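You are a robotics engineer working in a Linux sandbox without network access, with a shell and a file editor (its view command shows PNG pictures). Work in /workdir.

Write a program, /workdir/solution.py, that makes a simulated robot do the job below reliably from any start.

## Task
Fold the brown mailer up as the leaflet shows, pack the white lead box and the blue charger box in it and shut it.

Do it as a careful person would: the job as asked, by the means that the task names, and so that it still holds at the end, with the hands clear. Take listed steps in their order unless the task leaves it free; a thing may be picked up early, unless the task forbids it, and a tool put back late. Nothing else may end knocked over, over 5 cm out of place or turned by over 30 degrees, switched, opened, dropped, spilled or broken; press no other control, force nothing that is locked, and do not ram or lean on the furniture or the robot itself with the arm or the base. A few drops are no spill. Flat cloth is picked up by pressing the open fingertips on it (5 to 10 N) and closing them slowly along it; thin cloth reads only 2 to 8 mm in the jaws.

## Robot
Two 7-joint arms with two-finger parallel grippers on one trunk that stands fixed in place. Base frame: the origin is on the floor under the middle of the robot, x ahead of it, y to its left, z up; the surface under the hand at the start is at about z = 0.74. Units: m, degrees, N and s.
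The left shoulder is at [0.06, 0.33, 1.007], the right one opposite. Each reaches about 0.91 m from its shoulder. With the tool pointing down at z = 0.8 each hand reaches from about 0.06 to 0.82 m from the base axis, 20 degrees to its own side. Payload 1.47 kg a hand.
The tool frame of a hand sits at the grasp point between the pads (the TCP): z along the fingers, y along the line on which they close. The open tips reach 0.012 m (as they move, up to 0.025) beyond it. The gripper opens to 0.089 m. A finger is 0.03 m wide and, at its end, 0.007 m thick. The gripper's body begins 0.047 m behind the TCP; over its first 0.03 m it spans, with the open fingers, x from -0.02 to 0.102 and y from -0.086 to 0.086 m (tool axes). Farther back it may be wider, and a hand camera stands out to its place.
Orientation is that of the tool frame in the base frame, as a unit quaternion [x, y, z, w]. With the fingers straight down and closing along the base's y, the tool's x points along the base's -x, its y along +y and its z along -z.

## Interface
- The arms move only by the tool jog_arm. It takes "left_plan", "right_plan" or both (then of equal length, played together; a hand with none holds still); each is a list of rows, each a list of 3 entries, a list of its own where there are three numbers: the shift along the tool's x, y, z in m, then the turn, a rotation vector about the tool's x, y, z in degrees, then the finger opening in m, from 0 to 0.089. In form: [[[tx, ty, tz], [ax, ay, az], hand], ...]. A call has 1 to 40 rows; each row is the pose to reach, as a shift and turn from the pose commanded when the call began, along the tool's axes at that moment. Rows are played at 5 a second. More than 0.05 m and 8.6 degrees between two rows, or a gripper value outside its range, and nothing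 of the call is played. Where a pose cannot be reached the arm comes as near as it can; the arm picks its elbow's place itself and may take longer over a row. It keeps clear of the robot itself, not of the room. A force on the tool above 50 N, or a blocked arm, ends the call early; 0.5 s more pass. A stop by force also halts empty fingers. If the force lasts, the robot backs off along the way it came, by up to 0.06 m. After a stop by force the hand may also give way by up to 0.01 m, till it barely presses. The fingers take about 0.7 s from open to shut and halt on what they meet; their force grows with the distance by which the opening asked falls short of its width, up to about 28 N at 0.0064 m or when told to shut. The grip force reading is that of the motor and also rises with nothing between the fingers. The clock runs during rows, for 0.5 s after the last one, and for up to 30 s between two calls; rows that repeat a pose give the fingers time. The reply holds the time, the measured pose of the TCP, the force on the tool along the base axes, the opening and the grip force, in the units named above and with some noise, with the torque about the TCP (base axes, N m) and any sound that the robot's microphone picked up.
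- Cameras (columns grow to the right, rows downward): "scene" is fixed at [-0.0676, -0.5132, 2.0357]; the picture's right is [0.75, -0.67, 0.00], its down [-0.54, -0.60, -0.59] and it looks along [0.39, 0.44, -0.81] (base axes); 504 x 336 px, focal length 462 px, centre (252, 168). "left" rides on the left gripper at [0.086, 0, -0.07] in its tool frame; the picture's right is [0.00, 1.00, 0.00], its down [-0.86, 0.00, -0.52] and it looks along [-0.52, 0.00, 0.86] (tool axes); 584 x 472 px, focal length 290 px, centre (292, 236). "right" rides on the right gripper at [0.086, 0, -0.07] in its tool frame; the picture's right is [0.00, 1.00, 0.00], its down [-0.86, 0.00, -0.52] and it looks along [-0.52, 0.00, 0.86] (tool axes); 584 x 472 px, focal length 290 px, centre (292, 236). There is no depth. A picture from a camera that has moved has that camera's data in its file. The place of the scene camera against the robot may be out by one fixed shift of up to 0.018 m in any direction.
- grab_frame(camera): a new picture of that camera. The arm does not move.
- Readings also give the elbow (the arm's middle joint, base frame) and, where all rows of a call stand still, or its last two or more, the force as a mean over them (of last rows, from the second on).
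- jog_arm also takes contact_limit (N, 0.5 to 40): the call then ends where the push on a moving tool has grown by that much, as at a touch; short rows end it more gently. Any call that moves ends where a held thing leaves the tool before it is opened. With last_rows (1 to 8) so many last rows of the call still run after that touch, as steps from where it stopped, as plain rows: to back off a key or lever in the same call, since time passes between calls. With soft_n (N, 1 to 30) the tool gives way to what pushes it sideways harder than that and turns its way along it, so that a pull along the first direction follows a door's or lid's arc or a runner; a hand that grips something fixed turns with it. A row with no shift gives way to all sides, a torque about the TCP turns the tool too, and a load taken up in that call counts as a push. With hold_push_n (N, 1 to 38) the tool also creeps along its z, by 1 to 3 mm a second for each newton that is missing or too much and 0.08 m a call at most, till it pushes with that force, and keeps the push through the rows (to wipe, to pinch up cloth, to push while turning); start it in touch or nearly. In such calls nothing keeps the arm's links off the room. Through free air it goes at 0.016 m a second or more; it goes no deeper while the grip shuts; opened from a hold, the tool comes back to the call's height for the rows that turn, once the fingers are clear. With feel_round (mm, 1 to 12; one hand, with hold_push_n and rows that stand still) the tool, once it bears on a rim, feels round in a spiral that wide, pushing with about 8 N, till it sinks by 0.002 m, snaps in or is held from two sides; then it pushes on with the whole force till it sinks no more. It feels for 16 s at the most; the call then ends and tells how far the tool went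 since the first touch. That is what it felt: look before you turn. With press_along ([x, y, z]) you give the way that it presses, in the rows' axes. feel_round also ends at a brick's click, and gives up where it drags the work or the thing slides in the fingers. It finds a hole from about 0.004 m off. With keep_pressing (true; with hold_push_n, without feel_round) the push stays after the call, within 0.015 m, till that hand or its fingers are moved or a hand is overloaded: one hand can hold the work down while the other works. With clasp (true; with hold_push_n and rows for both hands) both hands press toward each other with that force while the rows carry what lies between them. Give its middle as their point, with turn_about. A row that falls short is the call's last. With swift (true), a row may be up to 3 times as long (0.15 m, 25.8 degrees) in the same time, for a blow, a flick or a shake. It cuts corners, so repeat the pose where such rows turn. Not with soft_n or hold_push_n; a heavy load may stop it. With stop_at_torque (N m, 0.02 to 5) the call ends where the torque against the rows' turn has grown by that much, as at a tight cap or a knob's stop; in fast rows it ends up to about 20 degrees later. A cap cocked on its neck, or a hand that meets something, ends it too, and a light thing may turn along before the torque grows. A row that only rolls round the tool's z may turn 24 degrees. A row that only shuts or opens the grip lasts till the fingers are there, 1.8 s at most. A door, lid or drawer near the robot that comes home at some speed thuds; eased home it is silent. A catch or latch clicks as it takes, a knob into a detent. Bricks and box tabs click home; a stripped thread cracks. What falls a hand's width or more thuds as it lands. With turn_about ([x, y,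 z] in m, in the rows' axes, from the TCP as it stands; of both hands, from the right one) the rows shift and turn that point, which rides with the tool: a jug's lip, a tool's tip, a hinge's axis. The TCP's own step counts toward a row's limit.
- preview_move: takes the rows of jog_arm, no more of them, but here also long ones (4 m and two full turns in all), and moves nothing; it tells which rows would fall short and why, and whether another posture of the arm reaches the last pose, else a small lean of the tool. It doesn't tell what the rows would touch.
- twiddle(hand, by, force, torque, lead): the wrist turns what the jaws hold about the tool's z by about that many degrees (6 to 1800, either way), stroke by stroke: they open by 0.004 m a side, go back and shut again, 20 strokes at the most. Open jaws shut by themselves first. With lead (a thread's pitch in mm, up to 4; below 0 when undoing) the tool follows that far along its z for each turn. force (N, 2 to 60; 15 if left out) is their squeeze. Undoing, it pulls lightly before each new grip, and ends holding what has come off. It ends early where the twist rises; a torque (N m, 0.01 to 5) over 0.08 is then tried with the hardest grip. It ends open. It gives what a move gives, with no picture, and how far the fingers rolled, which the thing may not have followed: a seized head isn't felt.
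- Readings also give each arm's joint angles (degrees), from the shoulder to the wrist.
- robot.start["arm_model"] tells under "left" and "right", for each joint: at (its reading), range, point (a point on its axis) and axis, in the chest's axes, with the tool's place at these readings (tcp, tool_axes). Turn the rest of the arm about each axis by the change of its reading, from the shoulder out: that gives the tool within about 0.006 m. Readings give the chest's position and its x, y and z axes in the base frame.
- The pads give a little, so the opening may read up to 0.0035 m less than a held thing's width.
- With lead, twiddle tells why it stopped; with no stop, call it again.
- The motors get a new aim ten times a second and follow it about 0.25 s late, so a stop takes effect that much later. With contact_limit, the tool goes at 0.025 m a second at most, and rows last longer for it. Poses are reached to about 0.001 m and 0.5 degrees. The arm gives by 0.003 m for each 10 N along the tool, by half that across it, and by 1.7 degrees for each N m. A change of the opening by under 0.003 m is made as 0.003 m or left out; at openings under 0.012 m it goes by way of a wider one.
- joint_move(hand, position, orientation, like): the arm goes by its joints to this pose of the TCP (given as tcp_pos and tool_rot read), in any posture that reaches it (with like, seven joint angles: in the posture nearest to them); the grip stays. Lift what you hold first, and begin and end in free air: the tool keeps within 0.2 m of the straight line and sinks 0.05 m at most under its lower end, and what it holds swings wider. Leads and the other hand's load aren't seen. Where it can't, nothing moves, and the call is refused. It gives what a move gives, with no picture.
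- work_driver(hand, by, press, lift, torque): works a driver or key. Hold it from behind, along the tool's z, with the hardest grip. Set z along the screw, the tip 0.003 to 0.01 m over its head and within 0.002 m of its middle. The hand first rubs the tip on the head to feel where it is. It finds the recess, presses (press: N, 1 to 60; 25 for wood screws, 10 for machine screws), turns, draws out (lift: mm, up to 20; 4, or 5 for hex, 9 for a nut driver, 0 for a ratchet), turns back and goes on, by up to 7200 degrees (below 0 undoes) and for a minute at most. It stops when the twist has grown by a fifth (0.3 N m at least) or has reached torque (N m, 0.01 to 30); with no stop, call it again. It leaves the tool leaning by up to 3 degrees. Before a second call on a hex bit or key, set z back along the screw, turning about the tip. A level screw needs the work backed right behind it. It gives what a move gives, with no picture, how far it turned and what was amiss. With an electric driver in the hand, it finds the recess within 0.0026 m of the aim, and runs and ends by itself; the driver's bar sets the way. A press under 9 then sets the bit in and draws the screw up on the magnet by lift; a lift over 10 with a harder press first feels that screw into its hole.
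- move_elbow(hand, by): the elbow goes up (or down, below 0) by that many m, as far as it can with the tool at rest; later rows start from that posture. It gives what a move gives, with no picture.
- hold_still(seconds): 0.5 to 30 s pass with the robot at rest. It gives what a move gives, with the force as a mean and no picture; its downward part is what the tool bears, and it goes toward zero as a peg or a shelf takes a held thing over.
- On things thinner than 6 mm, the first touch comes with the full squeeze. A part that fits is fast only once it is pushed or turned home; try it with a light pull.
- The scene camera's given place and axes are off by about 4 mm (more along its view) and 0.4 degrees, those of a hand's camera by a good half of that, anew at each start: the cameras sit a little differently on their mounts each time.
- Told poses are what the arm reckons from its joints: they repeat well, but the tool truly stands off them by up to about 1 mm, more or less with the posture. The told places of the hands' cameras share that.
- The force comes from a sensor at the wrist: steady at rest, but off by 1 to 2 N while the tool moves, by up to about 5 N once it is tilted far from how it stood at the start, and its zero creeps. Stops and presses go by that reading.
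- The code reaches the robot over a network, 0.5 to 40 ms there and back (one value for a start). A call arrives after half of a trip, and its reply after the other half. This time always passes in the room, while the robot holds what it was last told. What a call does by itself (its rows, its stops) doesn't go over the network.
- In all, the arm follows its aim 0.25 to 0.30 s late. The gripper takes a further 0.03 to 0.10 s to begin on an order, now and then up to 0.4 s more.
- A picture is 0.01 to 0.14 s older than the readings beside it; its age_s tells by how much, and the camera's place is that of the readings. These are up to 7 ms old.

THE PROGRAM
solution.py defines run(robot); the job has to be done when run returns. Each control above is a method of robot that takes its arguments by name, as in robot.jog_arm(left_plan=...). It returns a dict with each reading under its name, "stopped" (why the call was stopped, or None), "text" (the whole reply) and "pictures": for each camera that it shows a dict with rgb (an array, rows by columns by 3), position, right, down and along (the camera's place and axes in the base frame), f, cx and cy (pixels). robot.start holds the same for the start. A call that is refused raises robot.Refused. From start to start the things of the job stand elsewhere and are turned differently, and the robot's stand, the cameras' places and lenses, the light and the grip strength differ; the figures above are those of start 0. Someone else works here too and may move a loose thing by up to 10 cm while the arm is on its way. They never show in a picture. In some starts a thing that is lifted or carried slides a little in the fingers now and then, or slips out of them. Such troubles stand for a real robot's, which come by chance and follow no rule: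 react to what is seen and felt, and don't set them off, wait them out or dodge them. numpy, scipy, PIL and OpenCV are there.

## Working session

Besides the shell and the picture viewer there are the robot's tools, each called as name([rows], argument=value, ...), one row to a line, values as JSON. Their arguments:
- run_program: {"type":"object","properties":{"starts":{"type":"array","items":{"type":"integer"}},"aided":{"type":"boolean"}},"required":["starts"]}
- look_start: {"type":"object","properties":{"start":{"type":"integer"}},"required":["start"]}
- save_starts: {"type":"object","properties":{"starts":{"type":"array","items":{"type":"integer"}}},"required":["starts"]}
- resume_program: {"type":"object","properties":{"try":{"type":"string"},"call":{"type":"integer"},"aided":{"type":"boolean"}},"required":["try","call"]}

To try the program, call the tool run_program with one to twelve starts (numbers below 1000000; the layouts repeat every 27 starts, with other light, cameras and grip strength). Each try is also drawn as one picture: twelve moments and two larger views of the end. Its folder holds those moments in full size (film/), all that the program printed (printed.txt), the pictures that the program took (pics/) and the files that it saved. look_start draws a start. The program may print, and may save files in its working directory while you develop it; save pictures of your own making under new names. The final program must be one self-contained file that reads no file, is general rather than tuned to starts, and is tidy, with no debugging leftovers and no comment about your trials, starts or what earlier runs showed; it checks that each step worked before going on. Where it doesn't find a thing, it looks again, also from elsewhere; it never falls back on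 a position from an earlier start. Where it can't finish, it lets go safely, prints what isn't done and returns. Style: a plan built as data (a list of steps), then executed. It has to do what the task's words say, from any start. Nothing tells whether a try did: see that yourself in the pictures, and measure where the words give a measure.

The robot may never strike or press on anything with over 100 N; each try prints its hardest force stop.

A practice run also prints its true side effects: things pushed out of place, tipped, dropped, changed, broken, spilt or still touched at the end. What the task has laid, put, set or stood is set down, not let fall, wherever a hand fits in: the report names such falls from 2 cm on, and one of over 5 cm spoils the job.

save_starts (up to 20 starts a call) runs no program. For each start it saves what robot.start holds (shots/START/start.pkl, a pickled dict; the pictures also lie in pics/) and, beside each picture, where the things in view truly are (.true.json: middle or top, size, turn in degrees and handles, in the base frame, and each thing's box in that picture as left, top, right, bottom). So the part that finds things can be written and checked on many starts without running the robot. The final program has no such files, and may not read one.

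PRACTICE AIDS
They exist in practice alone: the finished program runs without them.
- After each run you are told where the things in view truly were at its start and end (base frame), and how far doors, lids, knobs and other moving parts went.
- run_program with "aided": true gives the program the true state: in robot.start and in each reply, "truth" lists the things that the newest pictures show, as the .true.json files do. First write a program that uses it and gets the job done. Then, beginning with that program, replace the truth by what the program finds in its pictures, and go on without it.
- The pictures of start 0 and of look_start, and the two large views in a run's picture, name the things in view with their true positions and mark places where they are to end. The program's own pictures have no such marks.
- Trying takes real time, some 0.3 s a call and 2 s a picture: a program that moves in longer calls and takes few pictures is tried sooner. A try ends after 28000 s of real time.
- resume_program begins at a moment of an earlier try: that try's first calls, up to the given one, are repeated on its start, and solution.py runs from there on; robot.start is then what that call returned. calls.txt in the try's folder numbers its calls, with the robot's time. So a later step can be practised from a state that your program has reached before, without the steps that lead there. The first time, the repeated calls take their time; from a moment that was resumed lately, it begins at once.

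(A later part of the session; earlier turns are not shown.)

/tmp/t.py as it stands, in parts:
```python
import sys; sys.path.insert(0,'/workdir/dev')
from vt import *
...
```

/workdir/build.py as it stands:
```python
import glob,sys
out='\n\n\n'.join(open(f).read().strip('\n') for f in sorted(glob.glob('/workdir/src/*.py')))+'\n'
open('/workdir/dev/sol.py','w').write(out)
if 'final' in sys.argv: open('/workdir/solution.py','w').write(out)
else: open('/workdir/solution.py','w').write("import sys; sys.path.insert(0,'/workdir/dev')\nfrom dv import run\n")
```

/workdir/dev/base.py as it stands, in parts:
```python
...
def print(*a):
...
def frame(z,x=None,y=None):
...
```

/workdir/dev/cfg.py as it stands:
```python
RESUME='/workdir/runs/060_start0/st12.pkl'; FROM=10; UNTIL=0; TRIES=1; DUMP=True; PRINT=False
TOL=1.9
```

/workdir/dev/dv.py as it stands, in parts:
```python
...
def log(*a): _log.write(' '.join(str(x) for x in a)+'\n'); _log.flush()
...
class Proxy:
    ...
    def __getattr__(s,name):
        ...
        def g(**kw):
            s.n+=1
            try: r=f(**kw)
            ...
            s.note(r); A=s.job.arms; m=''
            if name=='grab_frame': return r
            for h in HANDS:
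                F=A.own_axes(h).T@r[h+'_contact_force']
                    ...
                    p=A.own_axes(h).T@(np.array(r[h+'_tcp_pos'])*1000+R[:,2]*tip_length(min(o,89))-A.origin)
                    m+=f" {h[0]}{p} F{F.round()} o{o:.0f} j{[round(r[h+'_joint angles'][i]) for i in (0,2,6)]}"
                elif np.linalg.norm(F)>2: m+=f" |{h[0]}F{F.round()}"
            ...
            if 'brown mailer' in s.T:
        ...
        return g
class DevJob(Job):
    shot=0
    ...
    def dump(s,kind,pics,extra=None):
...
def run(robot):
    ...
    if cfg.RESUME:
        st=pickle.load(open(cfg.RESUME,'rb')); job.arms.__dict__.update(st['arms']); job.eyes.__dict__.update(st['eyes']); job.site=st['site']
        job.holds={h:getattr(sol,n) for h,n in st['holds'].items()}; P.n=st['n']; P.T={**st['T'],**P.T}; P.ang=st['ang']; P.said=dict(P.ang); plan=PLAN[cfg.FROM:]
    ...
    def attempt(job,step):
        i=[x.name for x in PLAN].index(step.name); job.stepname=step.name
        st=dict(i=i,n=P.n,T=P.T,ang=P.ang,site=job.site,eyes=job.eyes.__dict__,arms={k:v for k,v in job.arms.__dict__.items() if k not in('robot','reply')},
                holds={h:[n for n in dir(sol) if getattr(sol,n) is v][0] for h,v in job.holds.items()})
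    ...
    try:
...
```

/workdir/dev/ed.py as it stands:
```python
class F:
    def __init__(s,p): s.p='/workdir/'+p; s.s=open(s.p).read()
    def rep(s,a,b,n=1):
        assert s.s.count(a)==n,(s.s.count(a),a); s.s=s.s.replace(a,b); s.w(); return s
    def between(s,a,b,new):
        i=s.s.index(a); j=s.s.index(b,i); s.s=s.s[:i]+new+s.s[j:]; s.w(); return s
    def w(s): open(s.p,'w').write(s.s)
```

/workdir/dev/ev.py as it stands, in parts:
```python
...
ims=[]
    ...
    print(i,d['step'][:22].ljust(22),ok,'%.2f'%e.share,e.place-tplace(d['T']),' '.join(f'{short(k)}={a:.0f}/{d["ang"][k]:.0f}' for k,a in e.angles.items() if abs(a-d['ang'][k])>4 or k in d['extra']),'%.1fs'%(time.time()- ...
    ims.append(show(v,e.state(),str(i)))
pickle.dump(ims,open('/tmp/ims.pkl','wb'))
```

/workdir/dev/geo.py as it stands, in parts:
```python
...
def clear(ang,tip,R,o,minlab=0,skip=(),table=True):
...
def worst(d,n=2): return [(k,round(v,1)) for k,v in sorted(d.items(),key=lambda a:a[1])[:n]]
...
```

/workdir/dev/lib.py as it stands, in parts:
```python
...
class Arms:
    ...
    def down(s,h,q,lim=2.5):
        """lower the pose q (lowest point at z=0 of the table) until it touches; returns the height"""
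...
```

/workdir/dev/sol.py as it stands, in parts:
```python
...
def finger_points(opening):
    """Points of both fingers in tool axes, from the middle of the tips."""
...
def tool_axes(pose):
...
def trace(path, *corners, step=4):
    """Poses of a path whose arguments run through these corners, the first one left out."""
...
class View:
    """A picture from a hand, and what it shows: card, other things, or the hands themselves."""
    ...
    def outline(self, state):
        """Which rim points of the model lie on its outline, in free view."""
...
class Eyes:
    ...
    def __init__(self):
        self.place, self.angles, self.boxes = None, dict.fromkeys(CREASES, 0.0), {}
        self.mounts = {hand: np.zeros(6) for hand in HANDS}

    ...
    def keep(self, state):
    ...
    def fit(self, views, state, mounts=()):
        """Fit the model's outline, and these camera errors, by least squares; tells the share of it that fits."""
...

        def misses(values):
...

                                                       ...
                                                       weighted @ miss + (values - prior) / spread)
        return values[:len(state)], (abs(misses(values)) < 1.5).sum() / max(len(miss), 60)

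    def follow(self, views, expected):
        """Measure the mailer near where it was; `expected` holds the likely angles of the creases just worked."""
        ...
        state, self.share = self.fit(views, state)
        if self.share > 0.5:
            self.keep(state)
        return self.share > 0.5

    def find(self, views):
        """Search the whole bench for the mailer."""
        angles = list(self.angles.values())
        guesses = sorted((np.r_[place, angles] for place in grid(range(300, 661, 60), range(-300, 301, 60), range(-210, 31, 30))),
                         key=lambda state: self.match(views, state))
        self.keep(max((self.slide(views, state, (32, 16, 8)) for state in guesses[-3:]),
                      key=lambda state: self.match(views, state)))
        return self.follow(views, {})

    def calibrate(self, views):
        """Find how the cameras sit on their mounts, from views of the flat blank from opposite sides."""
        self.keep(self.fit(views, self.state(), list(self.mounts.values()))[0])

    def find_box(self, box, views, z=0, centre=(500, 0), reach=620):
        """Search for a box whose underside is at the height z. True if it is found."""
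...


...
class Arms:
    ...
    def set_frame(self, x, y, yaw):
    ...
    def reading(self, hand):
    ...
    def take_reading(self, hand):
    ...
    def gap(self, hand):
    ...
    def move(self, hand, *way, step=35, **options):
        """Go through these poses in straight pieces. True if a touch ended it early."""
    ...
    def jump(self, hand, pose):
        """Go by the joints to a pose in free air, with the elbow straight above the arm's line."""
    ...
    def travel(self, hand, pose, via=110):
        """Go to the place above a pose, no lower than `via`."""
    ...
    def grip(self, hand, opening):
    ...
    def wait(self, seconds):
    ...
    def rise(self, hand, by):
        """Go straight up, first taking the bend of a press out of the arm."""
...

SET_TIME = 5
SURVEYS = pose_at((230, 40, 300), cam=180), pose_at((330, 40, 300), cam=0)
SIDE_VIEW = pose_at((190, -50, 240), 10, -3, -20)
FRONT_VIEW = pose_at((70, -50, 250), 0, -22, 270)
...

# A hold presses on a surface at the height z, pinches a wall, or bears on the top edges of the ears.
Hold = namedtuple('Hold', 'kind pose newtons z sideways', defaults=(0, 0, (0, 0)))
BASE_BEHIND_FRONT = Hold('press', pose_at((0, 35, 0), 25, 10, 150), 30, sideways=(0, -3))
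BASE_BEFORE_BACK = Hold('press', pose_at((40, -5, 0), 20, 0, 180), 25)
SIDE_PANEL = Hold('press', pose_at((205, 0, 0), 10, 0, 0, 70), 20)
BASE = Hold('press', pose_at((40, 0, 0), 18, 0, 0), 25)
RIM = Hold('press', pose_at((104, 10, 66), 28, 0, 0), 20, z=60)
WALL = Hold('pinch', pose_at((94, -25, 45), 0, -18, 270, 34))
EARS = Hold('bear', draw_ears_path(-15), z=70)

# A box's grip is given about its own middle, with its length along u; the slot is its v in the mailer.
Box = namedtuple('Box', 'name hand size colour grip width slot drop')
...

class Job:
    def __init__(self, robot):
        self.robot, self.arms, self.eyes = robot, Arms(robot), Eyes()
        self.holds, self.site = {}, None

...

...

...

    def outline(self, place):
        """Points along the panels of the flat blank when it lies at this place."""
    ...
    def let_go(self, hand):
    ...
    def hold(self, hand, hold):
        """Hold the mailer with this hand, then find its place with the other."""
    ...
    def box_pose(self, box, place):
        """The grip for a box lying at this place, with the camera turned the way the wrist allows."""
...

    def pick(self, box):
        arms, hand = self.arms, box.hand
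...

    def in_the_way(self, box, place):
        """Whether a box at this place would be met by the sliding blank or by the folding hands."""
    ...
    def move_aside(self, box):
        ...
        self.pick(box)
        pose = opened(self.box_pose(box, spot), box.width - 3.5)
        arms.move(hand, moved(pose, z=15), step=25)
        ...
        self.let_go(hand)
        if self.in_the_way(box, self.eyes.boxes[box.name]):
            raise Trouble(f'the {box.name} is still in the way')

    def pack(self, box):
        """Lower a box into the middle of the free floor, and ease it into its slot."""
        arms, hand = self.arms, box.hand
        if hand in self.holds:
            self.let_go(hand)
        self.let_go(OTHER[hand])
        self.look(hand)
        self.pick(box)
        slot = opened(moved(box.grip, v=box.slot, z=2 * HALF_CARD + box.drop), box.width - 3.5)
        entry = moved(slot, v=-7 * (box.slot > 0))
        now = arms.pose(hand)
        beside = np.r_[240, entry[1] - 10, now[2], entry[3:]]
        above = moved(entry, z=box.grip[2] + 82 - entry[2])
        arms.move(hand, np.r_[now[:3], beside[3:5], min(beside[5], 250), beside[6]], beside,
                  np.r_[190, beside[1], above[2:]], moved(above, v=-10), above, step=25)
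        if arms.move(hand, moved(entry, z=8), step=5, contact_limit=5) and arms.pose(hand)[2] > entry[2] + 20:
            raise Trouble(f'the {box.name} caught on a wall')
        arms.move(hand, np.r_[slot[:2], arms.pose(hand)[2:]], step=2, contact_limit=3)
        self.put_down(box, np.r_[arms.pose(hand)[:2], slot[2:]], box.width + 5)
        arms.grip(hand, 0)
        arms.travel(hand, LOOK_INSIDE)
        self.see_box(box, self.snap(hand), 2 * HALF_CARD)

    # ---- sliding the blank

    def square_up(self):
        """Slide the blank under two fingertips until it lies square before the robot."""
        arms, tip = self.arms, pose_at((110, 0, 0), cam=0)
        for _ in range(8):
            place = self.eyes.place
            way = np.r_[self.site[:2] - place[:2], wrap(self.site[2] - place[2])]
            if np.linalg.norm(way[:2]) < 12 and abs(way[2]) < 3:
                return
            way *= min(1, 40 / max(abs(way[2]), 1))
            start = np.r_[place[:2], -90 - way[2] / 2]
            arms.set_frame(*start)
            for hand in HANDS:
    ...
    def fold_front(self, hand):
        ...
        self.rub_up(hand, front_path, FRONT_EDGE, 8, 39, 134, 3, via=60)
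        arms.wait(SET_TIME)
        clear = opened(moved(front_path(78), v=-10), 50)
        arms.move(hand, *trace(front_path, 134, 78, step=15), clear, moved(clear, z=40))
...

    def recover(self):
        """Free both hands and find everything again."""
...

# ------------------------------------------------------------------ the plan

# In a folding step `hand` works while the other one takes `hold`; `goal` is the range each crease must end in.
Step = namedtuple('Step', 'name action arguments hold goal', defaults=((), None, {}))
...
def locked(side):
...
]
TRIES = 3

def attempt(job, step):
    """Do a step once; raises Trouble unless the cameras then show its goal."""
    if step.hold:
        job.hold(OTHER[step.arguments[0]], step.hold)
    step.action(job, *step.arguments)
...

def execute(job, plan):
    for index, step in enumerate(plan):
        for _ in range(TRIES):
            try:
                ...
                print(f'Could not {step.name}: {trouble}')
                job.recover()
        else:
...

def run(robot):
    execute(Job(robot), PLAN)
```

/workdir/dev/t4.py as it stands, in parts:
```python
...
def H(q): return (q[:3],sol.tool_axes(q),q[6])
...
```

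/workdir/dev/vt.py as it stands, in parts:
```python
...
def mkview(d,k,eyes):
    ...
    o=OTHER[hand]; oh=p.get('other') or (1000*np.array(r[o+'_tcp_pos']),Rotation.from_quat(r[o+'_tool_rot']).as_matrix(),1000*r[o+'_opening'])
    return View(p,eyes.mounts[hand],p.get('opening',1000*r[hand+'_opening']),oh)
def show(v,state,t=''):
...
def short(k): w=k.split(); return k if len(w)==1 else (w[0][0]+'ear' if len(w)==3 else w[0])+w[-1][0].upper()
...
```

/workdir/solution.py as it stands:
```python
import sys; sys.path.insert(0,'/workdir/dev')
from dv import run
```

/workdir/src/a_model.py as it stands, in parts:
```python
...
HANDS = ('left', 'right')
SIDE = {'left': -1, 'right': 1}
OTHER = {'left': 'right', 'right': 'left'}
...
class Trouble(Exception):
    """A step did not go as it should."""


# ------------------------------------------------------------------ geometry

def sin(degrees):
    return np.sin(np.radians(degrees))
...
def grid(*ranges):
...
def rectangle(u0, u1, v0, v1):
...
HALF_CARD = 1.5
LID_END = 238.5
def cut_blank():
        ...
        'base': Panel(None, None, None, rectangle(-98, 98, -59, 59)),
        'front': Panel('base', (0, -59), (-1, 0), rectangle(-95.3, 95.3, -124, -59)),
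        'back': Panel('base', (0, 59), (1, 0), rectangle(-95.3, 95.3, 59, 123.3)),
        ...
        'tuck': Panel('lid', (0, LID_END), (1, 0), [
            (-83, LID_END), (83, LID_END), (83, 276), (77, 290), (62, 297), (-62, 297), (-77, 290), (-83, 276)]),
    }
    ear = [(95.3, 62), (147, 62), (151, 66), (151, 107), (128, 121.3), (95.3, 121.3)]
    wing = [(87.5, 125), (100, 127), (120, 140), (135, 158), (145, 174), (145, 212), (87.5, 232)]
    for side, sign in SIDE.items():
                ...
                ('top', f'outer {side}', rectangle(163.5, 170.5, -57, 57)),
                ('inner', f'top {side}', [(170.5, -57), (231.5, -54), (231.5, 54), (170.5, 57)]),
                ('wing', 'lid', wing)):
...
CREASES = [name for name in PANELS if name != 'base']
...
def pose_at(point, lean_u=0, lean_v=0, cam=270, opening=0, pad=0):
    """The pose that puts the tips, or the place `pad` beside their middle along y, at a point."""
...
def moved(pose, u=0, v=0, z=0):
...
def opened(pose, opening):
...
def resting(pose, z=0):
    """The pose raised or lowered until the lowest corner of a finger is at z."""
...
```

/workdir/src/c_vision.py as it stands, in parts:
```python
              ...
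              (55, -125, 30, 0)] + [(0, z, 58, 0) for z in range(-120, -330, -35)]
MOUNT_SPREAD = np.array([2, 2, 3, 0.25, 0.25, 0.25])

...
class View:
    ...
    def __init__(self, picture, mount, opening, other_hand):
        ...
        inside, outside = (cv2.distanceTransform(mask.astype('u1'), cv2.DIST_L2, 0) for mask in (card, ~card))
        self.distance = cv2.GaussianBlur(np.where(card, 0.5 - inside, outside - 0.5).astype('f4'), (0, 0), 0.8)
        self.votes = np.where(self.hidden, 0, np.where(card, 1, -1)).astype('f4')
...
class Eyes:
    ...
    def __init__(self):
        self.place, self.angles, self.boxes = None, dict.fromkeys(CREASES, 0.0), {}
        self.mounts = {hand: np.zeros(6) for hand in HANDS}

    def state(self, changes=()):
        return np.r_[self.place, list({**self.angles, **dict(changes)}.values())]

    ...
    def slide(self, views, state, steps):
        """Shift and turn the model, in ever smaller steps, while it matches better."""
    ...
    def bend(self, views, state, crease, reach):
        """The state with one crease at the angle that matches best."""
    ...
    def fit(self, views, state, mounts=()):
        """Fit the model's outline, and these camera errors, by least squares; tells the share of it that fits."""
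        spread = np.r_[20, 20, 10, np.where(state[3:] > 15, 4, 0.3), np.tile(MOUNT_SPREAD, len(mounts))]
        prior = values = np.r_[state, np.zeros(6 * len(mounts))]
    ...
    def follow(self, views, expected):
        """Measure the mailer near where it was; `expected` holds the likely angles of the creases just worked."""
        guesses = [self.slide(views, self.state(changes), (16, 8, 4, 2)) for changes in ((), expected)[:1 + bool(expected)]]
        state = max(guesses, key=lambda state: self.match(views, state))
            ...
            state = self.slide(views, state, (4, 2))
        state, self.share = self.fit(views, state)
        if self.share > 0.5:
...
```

View /tmp/m.png

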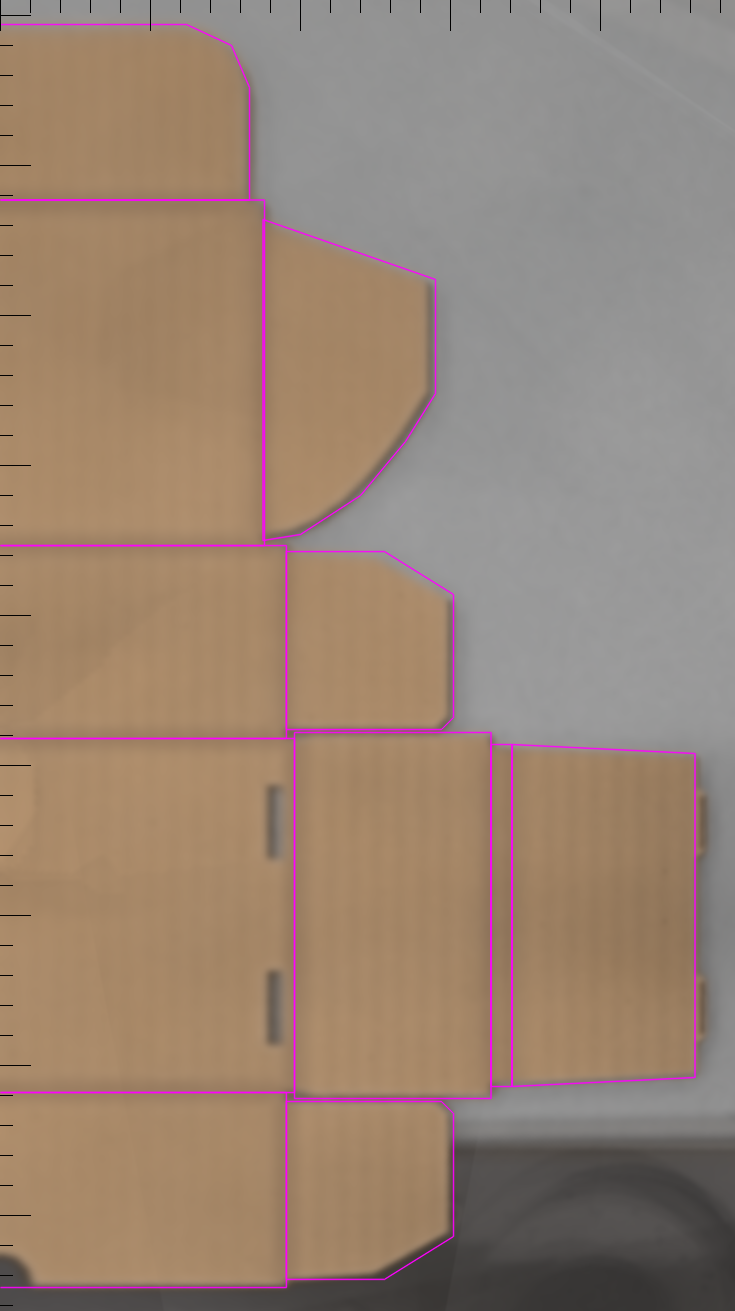

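```bash
cd /workdir && cat > /tmp/e.py <<'EOF'
import sys; sys.path.insert(0,'/workdir/dev')
from ed import F
f=F('src/a_model.py')
f.rep("(231.5, -54), (231.5, 54)","(232, -54), (232, 54)")
f.rep("(-83, LID_END), (83, LID_END), (83, 276), (77, 290), (62, 297), (-62, 297), (-77, 290), (-83, 276)","(-82, LID_END), (82, LID_END), (82, 276), (76, 290), (62, 296), (-62, 296), (-76, 290), (-82, 276)")
f.rep("[(95.3, 62), (147, 62), (151, 66), (151, 107), (128, 121.3), (95.3, 121.3)]","[(95.3, 62.5), (145.5, 62.5), (149.3, 66), (149.3, 105.5), (125, 120), (95.3, 120)]")
f.rep("[(87.5, 125), (100, 127), (120, 140), (135, 158), (145, 174), (145, 212), (87.5, 232)]","[(87.5, 126), (100, 129), (118.5, 142), (133, 159.5), (142.5, 175), (142.5, 211), (87.5, 230.5)]")
f.rep("rectangle(-95.3, 95.3, -124, -59)","rectangle(-95.3, 95.3, -123.3, -59)")
f=F('src/c_vision.py')
f.rep("np.where(card, 0.5 - inside, outside - 0.5).astype('f4'), (0, 0), 0.8)","np.where(card, 0.5 - inside, outside - 0.5).astype('f4'), (0, 0), 0.8) - BLEED")
f.rep("MOUNT_SPREAD =","BLEED = 0.4\nMOUNT_SPREAD =")
f.rep("""        self.mounts = {hand""","""        self.locked = {}
        self.mounts = {hand""")
f.rep("list({**self.angles, **dict(changes)}.values())","list({**self.angles, **self.locked, **dict(changes)}.values())")
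f.rep("""        spread = np.r_[20, 20, 10, np.where(state[3:] > 15, 4, 0.3),""","""        loose = (state[3:] > 15) & [crease not in self.locked for crease in CREASES]
        loose[CREASES.index('lid')] = state[3 + CREASES.index('back')] > 15
        spread = np.r_[20, 20, 10, np.where(loose, 4, 0.3),""")
f.between("        guesses = [self.slide(views, self.state(changes)","        state, self.share","""        loose = {crease: 24 for crease in ('front', 'back') if self.angles[crease] > 15 and crease not in self.locked}
        loose.update(dict.fromkeys(expected, 90))

        def bent(state, most):
            for crease, reach in loose.items():
                state = self.bend(views, state, crease, min(reach, most))
            return state

        guesses = self.state(), bent(self.state(), 90), self.state(expected), bent(self.state(expected), 90)
        state = max((self.slide(views, guess, (16, 8, 4)) for guess in guesses), key=partial(self.match, views))
        for most in (90, 12):
            state = self.slide(views, bent(state, most), (4, 2))
""")
f=F('dev/ev.py')
f.rep("    ims.append(","""    if 'roll' in d['step'] and len(d['extra'])==3:
        s=d['extra'][0].split()[1]; e.locked.update({f'outer {s}':90,f'top {s}':88,f'inner {s}':92,f'front ear {s}':90,f'back ear {s}':90})
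        if s=='right': e.locked.update(front=89,back=89.5)
    ims.append(""")
EOF
python3 /tmp/e.py; python3 build.py; python3 /tmp/t.py; python3 dev/ev.py | sed 's/.ear[LR]=8[0-9]\/[89][0-9] //g'
```

```text
[0.07, -0.26, 3.64, 0.19, 0.25, 0.17, 0.39, 0.17, 0.07, -0.06, 0.42, -0.13, -0.37] [array([-1.3,  0.8, -0.1]), array([0.2, 0.6, 0.4]), array([-0.5,  0.7, -0.2]), array([-0.6,  1.1, -0.8]), array([-1.2,  0.4, -0.2])]
[496.  72. -78.] 0.4458940905602456
[-1.2  1.4 -0. ] {'left': [0.24, -1.68, 5.25, 0.05, 0.26, 0.13], 'right': [1.55, 0.14, -5.1, 0.01, 0.36, -0.4]}
0 lay the blank square   True 0.70 [-1.4 -2.6  0.9]  0.5s
1 lay the blank square   True 0.75 [-1.9 -2.5  0.3]  0.6s
2 raise the front wall   True 0.87 [-0.5  1.2 -0.7]  0.4s
3 raise the front wall   True 0.74 [-2.9 -2.8  0.4]  0.4s
4 raise the front wall   True 0.87 [-1.3 -2.5  0.1] front=75/76 0.5s
5 lift the back wall     True 0.88 [-0.1  0.8 -0.6]  0.5s
6 lift the back wall     True 0.82 [-1.4 -2.4  0.1]  0.4s
7 lift the back wall     True 0.85 [ 0.9 -2.8 -0.3] back=41/35 lid=-1/5 0.7s
8 raise the back wall    True 0.86 [ 0.2  1.  -0.3]  0.6s
9 raise the back wall    True 0.84 [ 0.8 -2.5 -0.2] back=40/35 lid=1/5 0.5s
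10 raise the back wall    True 0.77 [-1.2 -2.9  0.4] back=75/74 0.8s
11 turn in the right back True 0.90 [-0.6  0.4 -0.4]  0.5s
12 turn in the right back True 0.80 [-2.  -2.2  0.6]  0.5s
13 turn in the right back True 0.68 [-1.2 -1.2  0.5] 0.7s
14 turn in the right fron True 0.75 [-1.  -1.5  0.4]  0.5s
15 turn in the right fron True 0.69 [-1.  -0.9  0.4] 0.7s
16 turn in the left back  True 0.71 [-1.  -0.8  0.4]  0.5s
17 turn in the left back  True 0.91 [ 0.3  0.3 -0.3]  0.5s
18 turn in the left back  True 0.89 [ 0.3 -0.3 -0.3] 0.7s
19 turn in the left front True 0.92 [ 0.2  0.2 -0.3]  0.5s
20 turn in the left front True 0.92 [ 0.5  0.1 -0.2] 0.7s
21 raise the left side    True 0.93 [ 0.5  0.1 -0.2]  0.5s
22 raise the left side    True 0.96 [ 0.8 -0.3 -0.2] outerL=51/51 topL=23/18 0.9s
23 roll the left inner wa True 0.99 [ 0.4 -0.3 -0.3] topL=23/18 0.5s
24 roll the left inner wa True 0.86 [ 1.1 -0.3  0.4] outerL=90/90 topL=98/88 innerL=89/92 1.0s
25 raise the right side   True 0.87 [-1.5 -2.4  0.3]  0.5s
26 raise the right side   True 0.96 [-1.1  1.4  0.2] outerR=48/90 1.0s
27 roll the right inner w True 0.84 [-2.6 -0.2  0.9] outerR=89/90 topR=99/93 innerR=90/87 1.1s
28 pack the blue charger  True 0.79 [-2.6  0.3  0.9] topR=88/93 innerR=92/87 0.4s
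31 pack the white lead bo True 0.93 [1.  0.  0.3] topR=88/93 innerR=92/87 0.4s
34 turn in the right wing True 0.79 [-3.5 -0.8  0.7] topR=88/93 innerR=92/87 0.4s
35 turn in the right wing True 0.77 [-3.  -0.2  0.7] lid=-3/1 topR=88/93 innerR=92/87 wingR=96/94 0.5s
36 turn in the left wing  True 0.92 [ 0.9 -0.2 -0.4] topR=88/93 innerR=92/87 0.4s
37 turn in the left wing  True 0.89 [ 1.2 -0.4 -0.3] wingL=97/94 topR=88/93 innerR=92/87 0.5s
38 crease the tuck        True 0.99 [ 0.  -0.6 -0.2] tuck=53/53 topR=88/93 innerR=92/87 0.6s
39 shut the lid           True 0.99 [-0.8  0.   0.1] innerR=92/88 0.4s
40 shut the lid           True 0.91 [0.8 0.3 0. ] lid=92/91 tuck=113/88 innerR=92/88 0.7s
```

```bash
cd /workdir && cat > /tmp/e.py <<'EOF'
import sys; sys.path.insert(0,'/workdir/dev')
from ed import F
f=F('src/a_model.py')
f.rep('''    """A step did not go as it should."""
''','''    """A step did not go as it should."""


class Lost(Trouble):
    """A thing is not to be seen where it should be."""
''')
f=F('src/c_vision.py')
f.rep(" - BLEED","").rep("BLEED = 0.4\n","")
f.rep("(abs(misses(values)) < 1.5).sum()","(abs(misses(values)) < 2).sum()")
f.between("    def find(self, views):","    def find_box",'''    def find(self, views):
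        """Search the whole bench for the mailer. True if it is found."""
        match = partial(self.match, views)
        places = grid(range(300, 661, 60), range(-300, 301, 60), range(-240, 31, 30))
        guesses = sorted((np.r_[place, self.state()[3:]] for place in places), key=match)
        return self.follow(views, {}, max((self.slide(views, state, (32, 16, 8)) for state in guesses[-3:]), key=match)[:3])

    def calibrate(self, views):
        """Find how the cameras sit on their mounts, from views of the flat blank. True if all views agree."""
        state, self.share = self.fit(views, self.state(), list(self.mounts.values()))
        self.keep(state)
        return self.share > 0.75

''')
f.rep("def follow(self, views, expected):","def follow(self, views, expected, near=None):")
f.rep("""        guesses = self.state(), bent(self.state(), 90), self.state(expected), bent(self.state(expected), 90)
""","""        before, after = (np.r_[self.place if near is None else near, self.state(changes)[3:]] for changes in ({}, expected))
        guesses = before, bent(before, 90), after, bent(after, 90)
""")
f.rep("self.place, self.angles, self.boxes = None,","self.place, self.angles, self.boxes = np.zeros(3),")
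f.rep("if self.share > 0.5:","if self.share > 0.55:").rep("return self.share > 0.5\n","return self.share > 0.55\n")

f=F('src/e_job.py')
f.between("SURVEYS =","\n# A hold presses","""OUTER_SURVEY = pose_at((280, 60, 300), cam=180)
INNER_SURVEYS = pose_at((100, 60, 300), 20, 0, 180), pose_at((200, 60, 300), cam=0)
SIDE_VIEW = pose_at((190, -50, 245), 16, -3, -20)
FRONT_VIEW = pose_at((70, -50, 250), 0, -22, 270)
INSIDE_VIEW = pose_at((0, -25, 170), cam=270)
""")
f.between("# A box's grip","\n\nclass Job","""# A box's grip is given about its own middle, with its length along u; the slot is the v where it is set down.
Box = namedtuple('Box', 'name hand size colour grip width slot')
WHITE_BOX = Box('white lead box', 'left', (115, 44, 19), lambda rgb: rgb[..., :2].min(-1),
                pose_at((0, 0, 9), 0, 0, 0, 70), 44, -7)
BLUE_BOX = Box('blue charger box', 'right', (80, 48, 22), lambda rgb: rgb[..., 2] - rgb[..., 0],
               pose_at((0, -8, 9), 0, -18, 270, 89), 80, 28)
FLOOR = 2 * HALF_CARD
""")
f.between("        self.holds, self.site = {}, None","    def outline(self, place)",'''        self.holds, self.site, self.packed, self.carried = {}, None, [], None

    # ---- looking

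    def view(self, hand):
        arms, other = self.arms, OTHER[hand]
        arms.wait(0.5)
        picture = self.robot.grab_frame(camera=hand)['pictures'][hand]
        return View(picture, self.eyes.mounts[hand], arms.gap(hand), (*arms.reading(other), arms.gap(other)))

    def survey(self):
        """Look over the whole bench with both hands; the first time, also choose where to fold."""
        arms, eyes, views = self.arms, self.eyes, []
        arms.set_frame(420, 0, -90)
        hands = sorted(HANDS, key=lambda hand: -SIDE[hand] * arms.tcp[hand][1])
        for poses in [OUTER_SURVEY], INNER_SURVEYS:
            for hand in hands:
                for pose in poses:
                    arms.jump(hand, pose)
                    views.append(self.view(hand))
        if not eyes.find(views) or (self.site is None and not eyes.calibrate(views)):
            raise Trouble('the mailer is not to be seen')
        if self.site is None:
            nearest = self.outline(eyes.place)[:, 0].min()
            self.site = np.array([np.clip(400, nearest + 70, eyes.place[0] - 20), 0, -90])
        arms.set_frame(*eyes.place)
        for box in (WHITE_BOX, BLUE_BOX):
            if box not in self.packed and not eyes.find_box(box, views):
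                raise Trouble(f'the {box.name} is not to be seen')

    def look(self, hand, expected=()):
        """Measure where the mailer is and how it is bent; `expected` are the creases just worked."""
        arms, views = self.arms, []
        pose = FRONT_VIEW if arms.pose(hand)[5] > 170 and self.eyes.locked else SIDE_VIEW
        for shift in (0, 0, 0), (40, -30, 70):
            arms.travel(hand, moved(pose, *shift))
            views.append(self.view(hand))
            if self.eyes.follow(views, dict(expected)) or (len(views) > 1 and self.eyes.find(views)):
                return arms.set_frame(*self.eyes.place)
        raise Lost('the mailer is not where it was')

    def look_inside(self, box):
        """The u, v and angle of a box on the mailer's floor."""
        arms, eyes = self.arms, self.eyes
        for shift in (0, 0, 0), (30, 10, 40):
            arms.travel('right', moved(INSIDE_VIEW, *shift))
            views = [self.view('right')]
            if eyes.follow(views, {}):
                arms.set_frame(*eyes.place)
            if eyes.find_box(box, views, FLOOR, eyes.place[:2], 50):
                x, y, yaw = eyes.boxes[box.name] - eyes.place
                return *(arms.frame.T @ [x, y, 0])[:2], wrap(yaw, 180)
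        raise Lost(f'the {box.name} is not in the mailer')

''')
f.between("    def pick(self, box):","    def in_the_way",'''    def look_down(self, box, pose):
        """Find a box under the hand, if need be from higher up."""
        arms, hand = self.arms, box.hand
        for height in (0, 130):
            arms.move(hand, moved(pose, z=height))
            if self.eyes.find_box(box, [self.view(hand)], 0, self.eyes.boxes[box.name][:2], 40 + height):
                return self.eyes.boxes[box.name]
        raise Lost(f'the {box.name} is not where it was')

    def pick(self, box):
        arms, hand, place = self.arms, box.hand, self.eyes.boxes[box.name]
        arms.travel(hand, self.box_pose(box, place), 90)
        for height in (80, 35, 35, 35):
            aimed, pose = place, moved(self.box_pose(box, place), z=height)
            arms.travel(hand, pose, pose[2])
            place = self.look_down(box, pose)
            if height < 80 and np.linalg.norm((place - aimed)[:2]) < 8:
                break
        pose = self.box_pose(box, place)
        arms.move(hand, moved(pose, z=24))
        if arms.move(hand, pose, step=4, contact_limit=4):
            raise Trouble(f'the fingers landed on the {box.name}')
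        arms.grip(hand, box.width - SQUEEZE)
        arms.loaded, self.carried = True, box
        arms.move(hand, moved(arms.pose(hand), z=15), step=8)
        if not self.gripped(box):
            raise Trouble(f'the {box.name} is not in the fingers')

    def gripped(self, box):
        return self.arms.reply[f'{box.hand}_finger_force'] > 4 and abs(self.arms.gap(box.hand) - box.width + 0.5) < 2.2

    def put_down(self, box, pose, opening):
        """Lower a box until it stands, and leave it."""
        arms, hand = self.arms, box.hand
        arms.move(hand, opened(moved(pose, z=-6), box.width - SQUEEZE), step=2, contact_limit=2)
        if arms.pose(hand)[2] > pose[2] + 13:
            raise Trouble(f'the {box.name} caught on something')
        arms.loaded, self.carried = False, None
        arms.grip(hand, opening)
        arms.move(hand, moved(arms.pose(hand), z=30), step=10)
        arms.rise(hand, 70)

    def put_on_bench(self, box, place):
        arms, pose = self.arms, opened(self.box_pose(box, place), box.width - SQUEEZE)
        arms.move(box.hand, moved(pose, z=arms.pose(box.hand)[2] - pose[2]), moved(pose, z=15), step=25)
        self.put_down(box, pose, box.grip[6])
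        self.eyes.boxes[box.name] = place
        self.look_down(box, arms.pose(box.hand))
        self.let_go(box.hand)

''')
f.between("        pose = opened(self.box_pose(box, spot), box.width - 3.5)","        if self.in_the_way(box, self.eyes.boxes[box.name]):\n            raise","        self.put_on_bench(box, spot)\n")
f.between("    def pack(self, box):","    # ---- sliding",'''    def pack(self, box):
        """Carry a box in over a side wall and set it down in its slot."""
        arms, hand = self.arms, box.hand
        for other in sorted(HANDS, key=lambda other: other in self.holds):
            self.let_go(other)
        self.look(hand)
        self.pick(box)
        slot = opened(moved(box.grip, v=box.slot, z=FLOOR), box.width - SQUEEZE)
        above, now = moved(slot, z=84), arms.pose(hand)
        beside = np.r_[240, slot[1] - 12, now[2], slot[3:]]
        arms.move(hand, np.r_[now[:3], slot[3:5], min(slot[5], 250), slot[6]], beside,
                  moved(above, 190, -12), moved(above, v=-12), above, step=25)
        if arms.move(hand, moved(slot, z=8), step=5, contact_limit=5) and arms.pose(hand)[2] > slot[2] + 13:
            raise Trouble(f'the {box.name} caught on something')
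        self.put_down(box, slot, box.width + 5)
        if hand == 'left':
            self.let_go(hand)
        u, v, angle = self.look_inside(box)
        self.packed.append(box)

    def shove(self, box, goal):
        """Ease a packed box toward the front wall, to make room behind it."""
        arms, hand = self.arms, 'right'
        for _ in range(3):
            u, v, angle = self.look_inside(box)
            if v + box.size[0] / 3 * abs(sin(angle)) < goal + 4:
                return
            behind = resting(pose_at((u + 2 * np.clip(angle, -12, 12), 38, 0), 0, -18, 270), FLOOR + 4)
            arms.move(hand, moved(behind, v=-12, z=90), moved(behind, z=40))
            if arms.move(hand, behind, step=4, contact_limit=4):
                raise Trouble(f'there is no room behind the {box.name}')
            arms.move(hand, moved(behind, v=goal + box.size[1] / 2 + 19 - behind[1]), step=2)
            arms.move(hand, moved(arms.pose(hand), v=4), moved(arms.pose(hand), v=4, z=90))
        raise Trouble(f'the {box.name} does not slide forward')

''')
f.rep("SET_TIME = 5\n","SET_TIME = 5\nSQUEEZE = 3.5\n")
f.between("    def recover(self):","\n\n# ------------------------------------------------------------------ the plan",'''    def free(self, hand):
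        """Get a hand clear of the work from wherever it stopped."""
        arms = self.arms
        arms.take_reading(hand)
        arms.loaded, box = False, self.carried
        if box and box.hand == hand:
            self.carried = None
            if self.gripped(box):
                arms.rise(hand, max(0, 96 - arms.pose(hand)[2]))
                return self.put_on_bench(box, self.eyes.boxes[box.name])
            arms.grip(hand, min(89, box.width + 8))
        elif hand not in self.holds:
            arms.grip(hand, min(89, arms.gap(hand) + 14))
        if hand not in self.holds and np.linalg.norm(arms.pose(hand)[3:5]) < 55:
            arms.rise(hand, max(0, 110 - arms.pose(hand)[2]))
        self.let_go(hand)

    def recover(self, trouble):
        """Free both hands, the one that holds the mailer last, and find everything again."""
        for hand in sorted(HANDS, key=lambda hand: hand in self.holds):
            for _ in range(2):
                try:
                    self.free(hand)
                    break
                except (Trouble, self.robot.Refused) as more:
                    print(f'The {hand} hand is not free yet: {more}')
        self.stale = isinstance(trouble, Lost)
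''')
f.rep("self.holds, self.site, self.packed, self.carried = {}, None, [], None","self.holds, self.site, self.packed, self.carried, self.stale = {}, None, [], None, False")
f.between("# In a folding step","TRIES = 3",'''# In a folding step one hand works while the other takes `hold`. `goal` gives the least, the usual and the
# greatest angle that each crease may end at; `locks` are the angles that can no longer change after the step.
Step = namedtuple('Step', 'name action arguments hold goal locks', defaults=((), None, {}, {}))


def ears_step(side):
    return Step(f'turn in the {side} ears', Job.fold_ears, (side,), BASE,
                {f'{wall} ear {side}': (65, 85, 115) for wall in ('back', 'front')})


def side_steps(side, raising_hold, rolling_hold, **locks):
    outer, top, inner = (f'{name} {side}' for name in ('outer', 'top', 'inner'))
    return [
        Step(f'raise the {side} side', Job.raise_side, (side,), raising_hold,
             {outer: (32, 50, 100), top: (0, 22, 125), inner: (-10, 3, 100)}),
        Step(f'roll the {side} inner wall in', Job.roll_side, (side,), rolling_hold,
             {outer: (81, 90, 99), top: (55, 88, 125), inner: (55, 92, 125)},
             {outer: 90, top: 90, inner: 90, f'front ear {side}': 90, f'back ear {side}': 90, **locks})]


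PLAN = [
    Step('find the mailer and the boxes', Job.survey),
    Step('make room on the right', Job.move_aside, (BLUE_BOX,)),
    Step('make room on the left', Job.move_aside, (WHITE_BOX,)),
    Step('lay the blank square', Job.square_up),
    Step('raise the front wall', Job.fold_front, ('right',), BASE_BEHIND_FRONT, {'front': (55, 76, 100)}),
    Step('lift the back wall', Job.lift_back, ('right',), BASE_BEFORE_BACK, {'back': (18, 36, 100)}),
    Step('raise the back wall', Job.fold_back, ('right',), SIDE_PANEL, {'back': (52, 72, 100)}),
    ears_step('right'),
    ears_step('left'),
    *side_steps('left', BASE, EARS),
    *side_steps('right', WALL, WALL, front=89, back=89.5),
    Step('pack the white lead box', Job.pack, (WHITE_BOX,)),
    Step('make room behind it', Job.shove, (WHITE_BOX, -26)),
    Step('pack the blue charger box', Job.pack, (BLUE_BOX,)),
    Step('turn in the right wing', Job.fold_wing, ('right',), WALL, {'wing right': (85, 94, 120)}),
    Step('turn in the left wing', Job.fold_wing, ('left',), WALL, {'wing left': (85, 94, 120)}),
    Step('crease the tuck', Job.fold_tuck, ('left',), WALL, {'tuck': (35, 53, 100)}),
    Step('shut the lid', Job.shut_lid, ('left',), RIM, {'lid': (85, 90, 100), 'tuck': (70, 88, 125)}),
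]
''')
f.between("    if step.hold:\n","\n\ndef execute",'''    if job.stale:
        job.survey()
        job.stale = False
    if step.hold:
        job.hold(OTHER[step.arguments[0]], step.hold)
    step.action(job, *step.arguments)
    if step.goal:
        job.look(step.arguments[0], {crease: usual for crease, (_, usual, _) in step.goal.items()})
    for crease, (least, _, most) in step.goal.items():
        if not least <= job.eyes.angles[crease] <= most:
            raise Trouble(f'the {crease} crease stands at {job.eyes.angles[crease]:.0f} degrees')
    job.eyes.locked.update(step.locks)
''')
f.rep("job.recover()","job.recover(trouble)")

f=F('dev/dv.py')
f.between("class DevJob(Job):","def run(robot):",'''_V=View.__init__
def _init(s,picture,mount,opening,other): s.args=(opening,other); s.raw=picture; _V(s,{**{k:picture[k] for k in ('position','right','down','along','f','cx','cy')},'rgb':np.array(picture['rgb'])},mount,opening,other)
View.__init__=_init
class DevJob(Job):
    shot=0; depth=0; stepname=''
    def __init__(s,P):
        Job.__init__(s,P); e=s.eyes
        for name in ('follow','find','calibrate','find_box'): s.wrap(name)
    def wrap(s,name):
        f=getattr(Eyes,name)
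        def g(*a):
            e=s.eyes; P=s.robot
            if s.depth: return f(e,*a)
            import copy; before=copy.deepcopy({k:v for k,v in e.__dict__.items() if not callable(v)})
            s.depth=1; t=time.time()
            try: ok=f(e,*a)
            finally: s.depth=0
            views=a[1] if name=='find_box' else a[0]; s.shot+=1
            args=[x.name if isinstance(x,Box) else x for x in a if x is not views]
            if cfg.DUMP:
                pics=[{**{k:v for k,v in w.picture.items() if k!='rgb'},'png':cv2.imencode('.png',w.picture['rgb'])[1],'opening':w.args[0],'other':w.args[1],'hand':[h for h in HANDS if e.mounts[h] is w.mount][0]} for w in views]
                pickle.dump(dict(kind=name,pics=pics,T=P.T,ang=dict(P.ang),extra=args,step=s.stepname,n=P.n,eyes=before,reply=None),open('look%03d.pkl'%s.shot,'wb'))
            m=f'   >{s.shot} {name} {ok}'
            if name=='find_box':
                n=a[0].name; m+=f' {n[:5]} sc{e.score:.0f}'
                if ok:
                    m+=f' {e.boxes[n]}'
                    if n in P.T: d=e.boxes[n]-P.place(n); d[2]=wrap(d[2],180); m+=f' err{d}'
            else:
                m+=f' sh{e.share:.2f}'
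                if 'brown mailer' in P.T: m+=f' err{e.place-P.place()} '+' '.join(f'{short(k)}={v:.0f}/{P.ang[k]:.0f}' for k,v in e.angles.items() if k not in e.locked and abs(v-P.ang[k])>8 or (name=='follow' and k in a[1]))
                else: m+=f' {e.place} '+' '.join(f'{short(k)}={v:.0f}' for k,v in e.angles.items() if name=='follow' and k in a[1])
                if name=='calibrate': m+=str({h:v.round(2).tolist() for h,v in e.mounts.items()})
            log(m); return ok
        setattr(s.eyes,name,g)
''')
f.rep("eyes=job.eyes.__dict__,","eyes={k:v for k,v in job.eyes.__dict__.items() if not callable(v)},packed=[b.name for b in job.packed],")
f.rep("job.site=st['site']","job.site=st['site']; job.packed=[b for b in (WHITE_BOX,BLUE_BOX) if b.name in st.get('packed',[])]")
f.rep("            if name=='grab_frame': return r\n","            if name=='grab_frame' or kw.get('seconds')==.5: return r\n")
f.rep("F{F.round()} o{o:.0f} j","F{F.round()} o{o:.0f}{'/%.0fN'%r[h+'_finger_force'] if r[h+'_finger_force']>2 else ''} j")
F('dev/vt.py').rep("p.get('opening',1000*r[hand+'_opening'])","p['opening'] if 'opening' in p else 1000*r[hand+'_opening']")
EOF
python3 /tmp/e.py; python3 build.py; cat > /tmp/t.py <<'EOF'
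import sys; sys.path.insert(0,'/workdir/dev')
from t4 import *
from sol import pose_at,moved,resting
B={'front':89,'back':89,'fearR':90,'bearR':90,'fearL':90,'bearL':90,'lid':3,'outerR':90,'topR':90,'innerR':90,'outerL':90,'topL':90,'innerL':90}
for n,q in (('white',pose_at((0,-7,12),0,0,0,44)),('white open',pose_at((0,-7,11),0,0,0,49)),('white -5',pose_at((0,-5,11),0,0,0,49)),('white up',pose_at((0,-7,100),0,0,0,49)),('white up-12',pose_at((0,-19,96),0,0,0,44)),('blue',pose_at((0,20,12),0,-18,270,85)),('blue up',pose_at((0,20,96),0,-18,270,85)),
 ('shove0',resting(pose_at((0,38,0),0,-18,270),7)),('shove0+40',resting(pose_at((0,38,0),0,-18,270),47)),('shove+90',resting(pose_at((0,26,0),0,-18,270),97)),('shove1',resting(pose_at((0,15,0),0,-18,270),7)),('side',sol.SIDE_VIEW),('inside',sol.INSIDE_VIEW),('inside2',moved(sol.INSIDE_VIEW,30,10,40))):
    print(n,worst(clear(B,*H(q)),4))
EOF
python3 /tmp/t.py
```

```text
white [('lid', -1.2), ('front', 0.6), ('back', 8.1), ('base', 9.0)]
white open [('front', -0.9), ('lid', -0.4), ('back', 6.6), ('base', 8.0)]
white -5 [('lid', -1.1), ('front', -0.3), ('back', 5.6), ('base', 8.0)]
white up [('lid', -0.9), ('tuck', 0.3), ('front', 38.9), ('back', 48.6)]
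white up-12 [('lid', 2.4), ('tuck', 7.3), ('front', 30.8), ('wingL', 70.4)]
blue [('base', 4.4), ('table', 7.4), ('lid', 10.9), ('topL', 11.4)]
blue up [('tuck', 8.0), ('lid', 20.8), ('wingL', 41.4), ('wingR', 41.4)]
shove0 [('lid', -1.0), ('base', 4.0), ('back', 5.5), ('table', 7.0)]
shove0+40 [('tuck', -1.3), ('lid', -1.3), ('back', 6.2), ('front', 42.4)]
shove+90 [('tuck', 4.7), ('lid', 16.9), ('back', 43.6), ('wingR', 49.8)]
shove1 [('base', 4.0), ('table', 7.0), ('lid', 18.9), ('front', 26.9)]
side [('front', 198.1), ('table', 240.6)]
inside [('tuck', 38.1), ('lid', 92.9), ('front', 103.9), ('wingL', 121.5)]
inside2 [('tuck', 72.3), ('lid', 126.4), ('wingR', 136.9), ('front', 145.1)]
```

```bash
cd /workdir && cat > /tmp/t.py <<'EOF'
import sys; sys.path.insert(0,'/workdir/dev')
from t4 import *
from sol import pose_at,moved,resting
B={'front':89,'back':89,'fearR':90,'bearR':90,'fearL':90,'bearL':90,'lid':3,'outerR':90,'topR':90,'innerR':90,'outerL':90,'topL':90,'innerL':90}
for v in (-15,-17,-19):
  for z in (19,21,23,26):
    print(v,z,worst(clear(B,*H(pose_at((0,v,z),0,0,0,48))),2),end='  ')
  print(worst(clear(B,*H(pose_at((0,v,60),0,0,0,48))),1),worst(clear(B,*H(pose_at((0,v,96),0,0,0,48))),1))
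for n,q in (('shove0',resting(pose_at((0,33,0),0,-24,270),7)),('shove0+40',resting(pose_at((0,33,0),0,-24,270),47)),('shove+90',resting(pose_at((0,21,0),0,-24,270),97)),('shove1',resting(pose_at((0,15,0),0,-24,270),7))):
    print(n,worst(clear(B,*H(q)),4))
q=resting(pose_at((0,0,0),0,-24,270),7); P=sol.finger_points(0)@sol.tool_axes(q).T+q[:3]; print(P[P[:,2]<22,1].min())
EOF
python3 /tmp/t.py
```

```text
-15 19 [('front', -0.6), ('lid', -0.4)]  -15 21 [('lid', -0.4), ('front', 0.0)]  -15 23 [('lid', -0.5), ('front', 1.5)]  -15 26 [('lid', -0.6), ('front', 3.6)]  [('lid', -1.5)] [('lid', -0.4)]
-17 19 [('front', -0.8), ('lid', 1.6)]  -17 21 [('front', -0.8), ('lid', 1.6)]  -17 23 [('front', -0.0), ('lid', 1.5)]  -17 26 [('lid', 1.4), ('front', 2.0)]  [('lid', 0.2)] [('lid', -1.0)]
-19 19 [('front', -1.2), ('lid', 3.6)]  -19 21 [('front', -1.2), ('lid', 3.6)]  -19 23 [('front', -1.1), ('lid', 3.5)]  -19 26 [('front', 0.6), ('lid', 3.4)]  [('lid', 2.2)] [('lid', 1.0)]
shove0 [('base', 4.0), ('table', 7.0), ('back', 11.1), ('lid', 12.9)]
shove0+40 [('lid', 11.5), ('back', 11.8), ('tuck', 14.8), ('front', 39.6)]
shove+90 [('tuck', 21.7), ('lid', 22.4), ('back', 48.8), ('wingL', 77.1)]
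shove1 [('base', 4.0), ('table', 7.0), ('front', 19.1), ('back', 29.1)]
-20.10928399308287
```

```bash
cd /workdir && cat > /tmp/e.py <<'EOF'
import sys; sys.path.insert(0,'/workdir/dev')
from ed import F
f=F('src/e_job.py')
f.between("# A box's grip","FLOOR = 2","""# A box's grip is given about its own middle, with its length along u. The slot is the v where it is set down;
# `lowest` is how far the fingertips can go down there before the hand meets the walls.
Box = namedtuple('Box', 'name hand size colour grip width slot lowest')
WHITE_BOX = Box('white lead box', 'left', (115, 44, 19), lambda rgb: rgb[..., :2].min(-1),
                pose_at((0, 0, 9), 0, 0, 0, 70), 44, -18, 24)
BLUE_BOX = Box('blue charger box', 'right', (80, 48, 22), lambda rgb: rgb[..., 2] - rgb[..., 0],
               pose_at((0, -8, 9), 0, -18, 270, 89), 80, 28, 5)
""")
f.between("    def put_down(self","        arms.loaded, self.carried = False, None",'''    def put_down(self, box, lowest, opening):
        """Lower a box until it stands, and leave it."""
        arms, hand = self.arms, box.hand
        arms.move(hand, np.r_[arms.pose(hand)[:2], lowest, arms.pose(hand)[3:]], step=2, contact_limit=2)
        if arms.pose(hand)[2] > max(lowest + 5, 22):
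            raise Trouble(f'the {box.name} caught on something')
''')
f.rep("self.put_down(box, pose, box.grip[6])","self.put_down(box, 2, box.grip[6])")
f.rep("""        if arms.move(hand, moved(slot, z=8), step=5, contact_limit=5) and arms.pose(hand)[2] > slot[2] + 13:
            raise Trouble(f'the {box.name} caught on something')
        self.put_down(box, slot, box.width + 5)""","""        if arms.move(hand, moved(slot, z=24), step=5, contact_limit=5) and arms.pose(hand)[2] > slot[2] + 35:
            raise Trouble(f'the {box.name} caught on a wall')
        self.put_down(box, box.lowest, box.width + 5)""")
f.rep("38, 0), 0, -18, 270)","33, 0), 0, -24, 270)").rep("box.size[1] / 2 + 19 -","box.size[1] / 2 + 20 -")
f.rep("""            if v + box.size[0] / 3 * abs(sin(angle)) < goal + 4:""","""            if v + box.size[0] / 3 * abs(sin(angle)) < goal + 5:""")
f.rep("""                arms.wait(SET_TIME)
                arms.move(hand, *trace(path, 155, 70, step=12), moved(path(70), u=15))""","""                arms.wait(SET_TIME)
                arms.move(hand, *trace(path, 155, 70, step=12), moved(path(70), u=15))""")
EOF
python3 /tmp/e.py; python3 build.py; echo "RESUME=None; FROM=0; UNTIL=5; TRIES=3; DUMP=True; PRINT=False
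TOL=2.9" > dev/cfg.py; python3 -c "
import sys; sys.path.insert(0,'dev'); import dv"; python3 -m pyflakes dev/sol.py 2>&1 | head
```

```text
python3.13: No module named pyflakes
```

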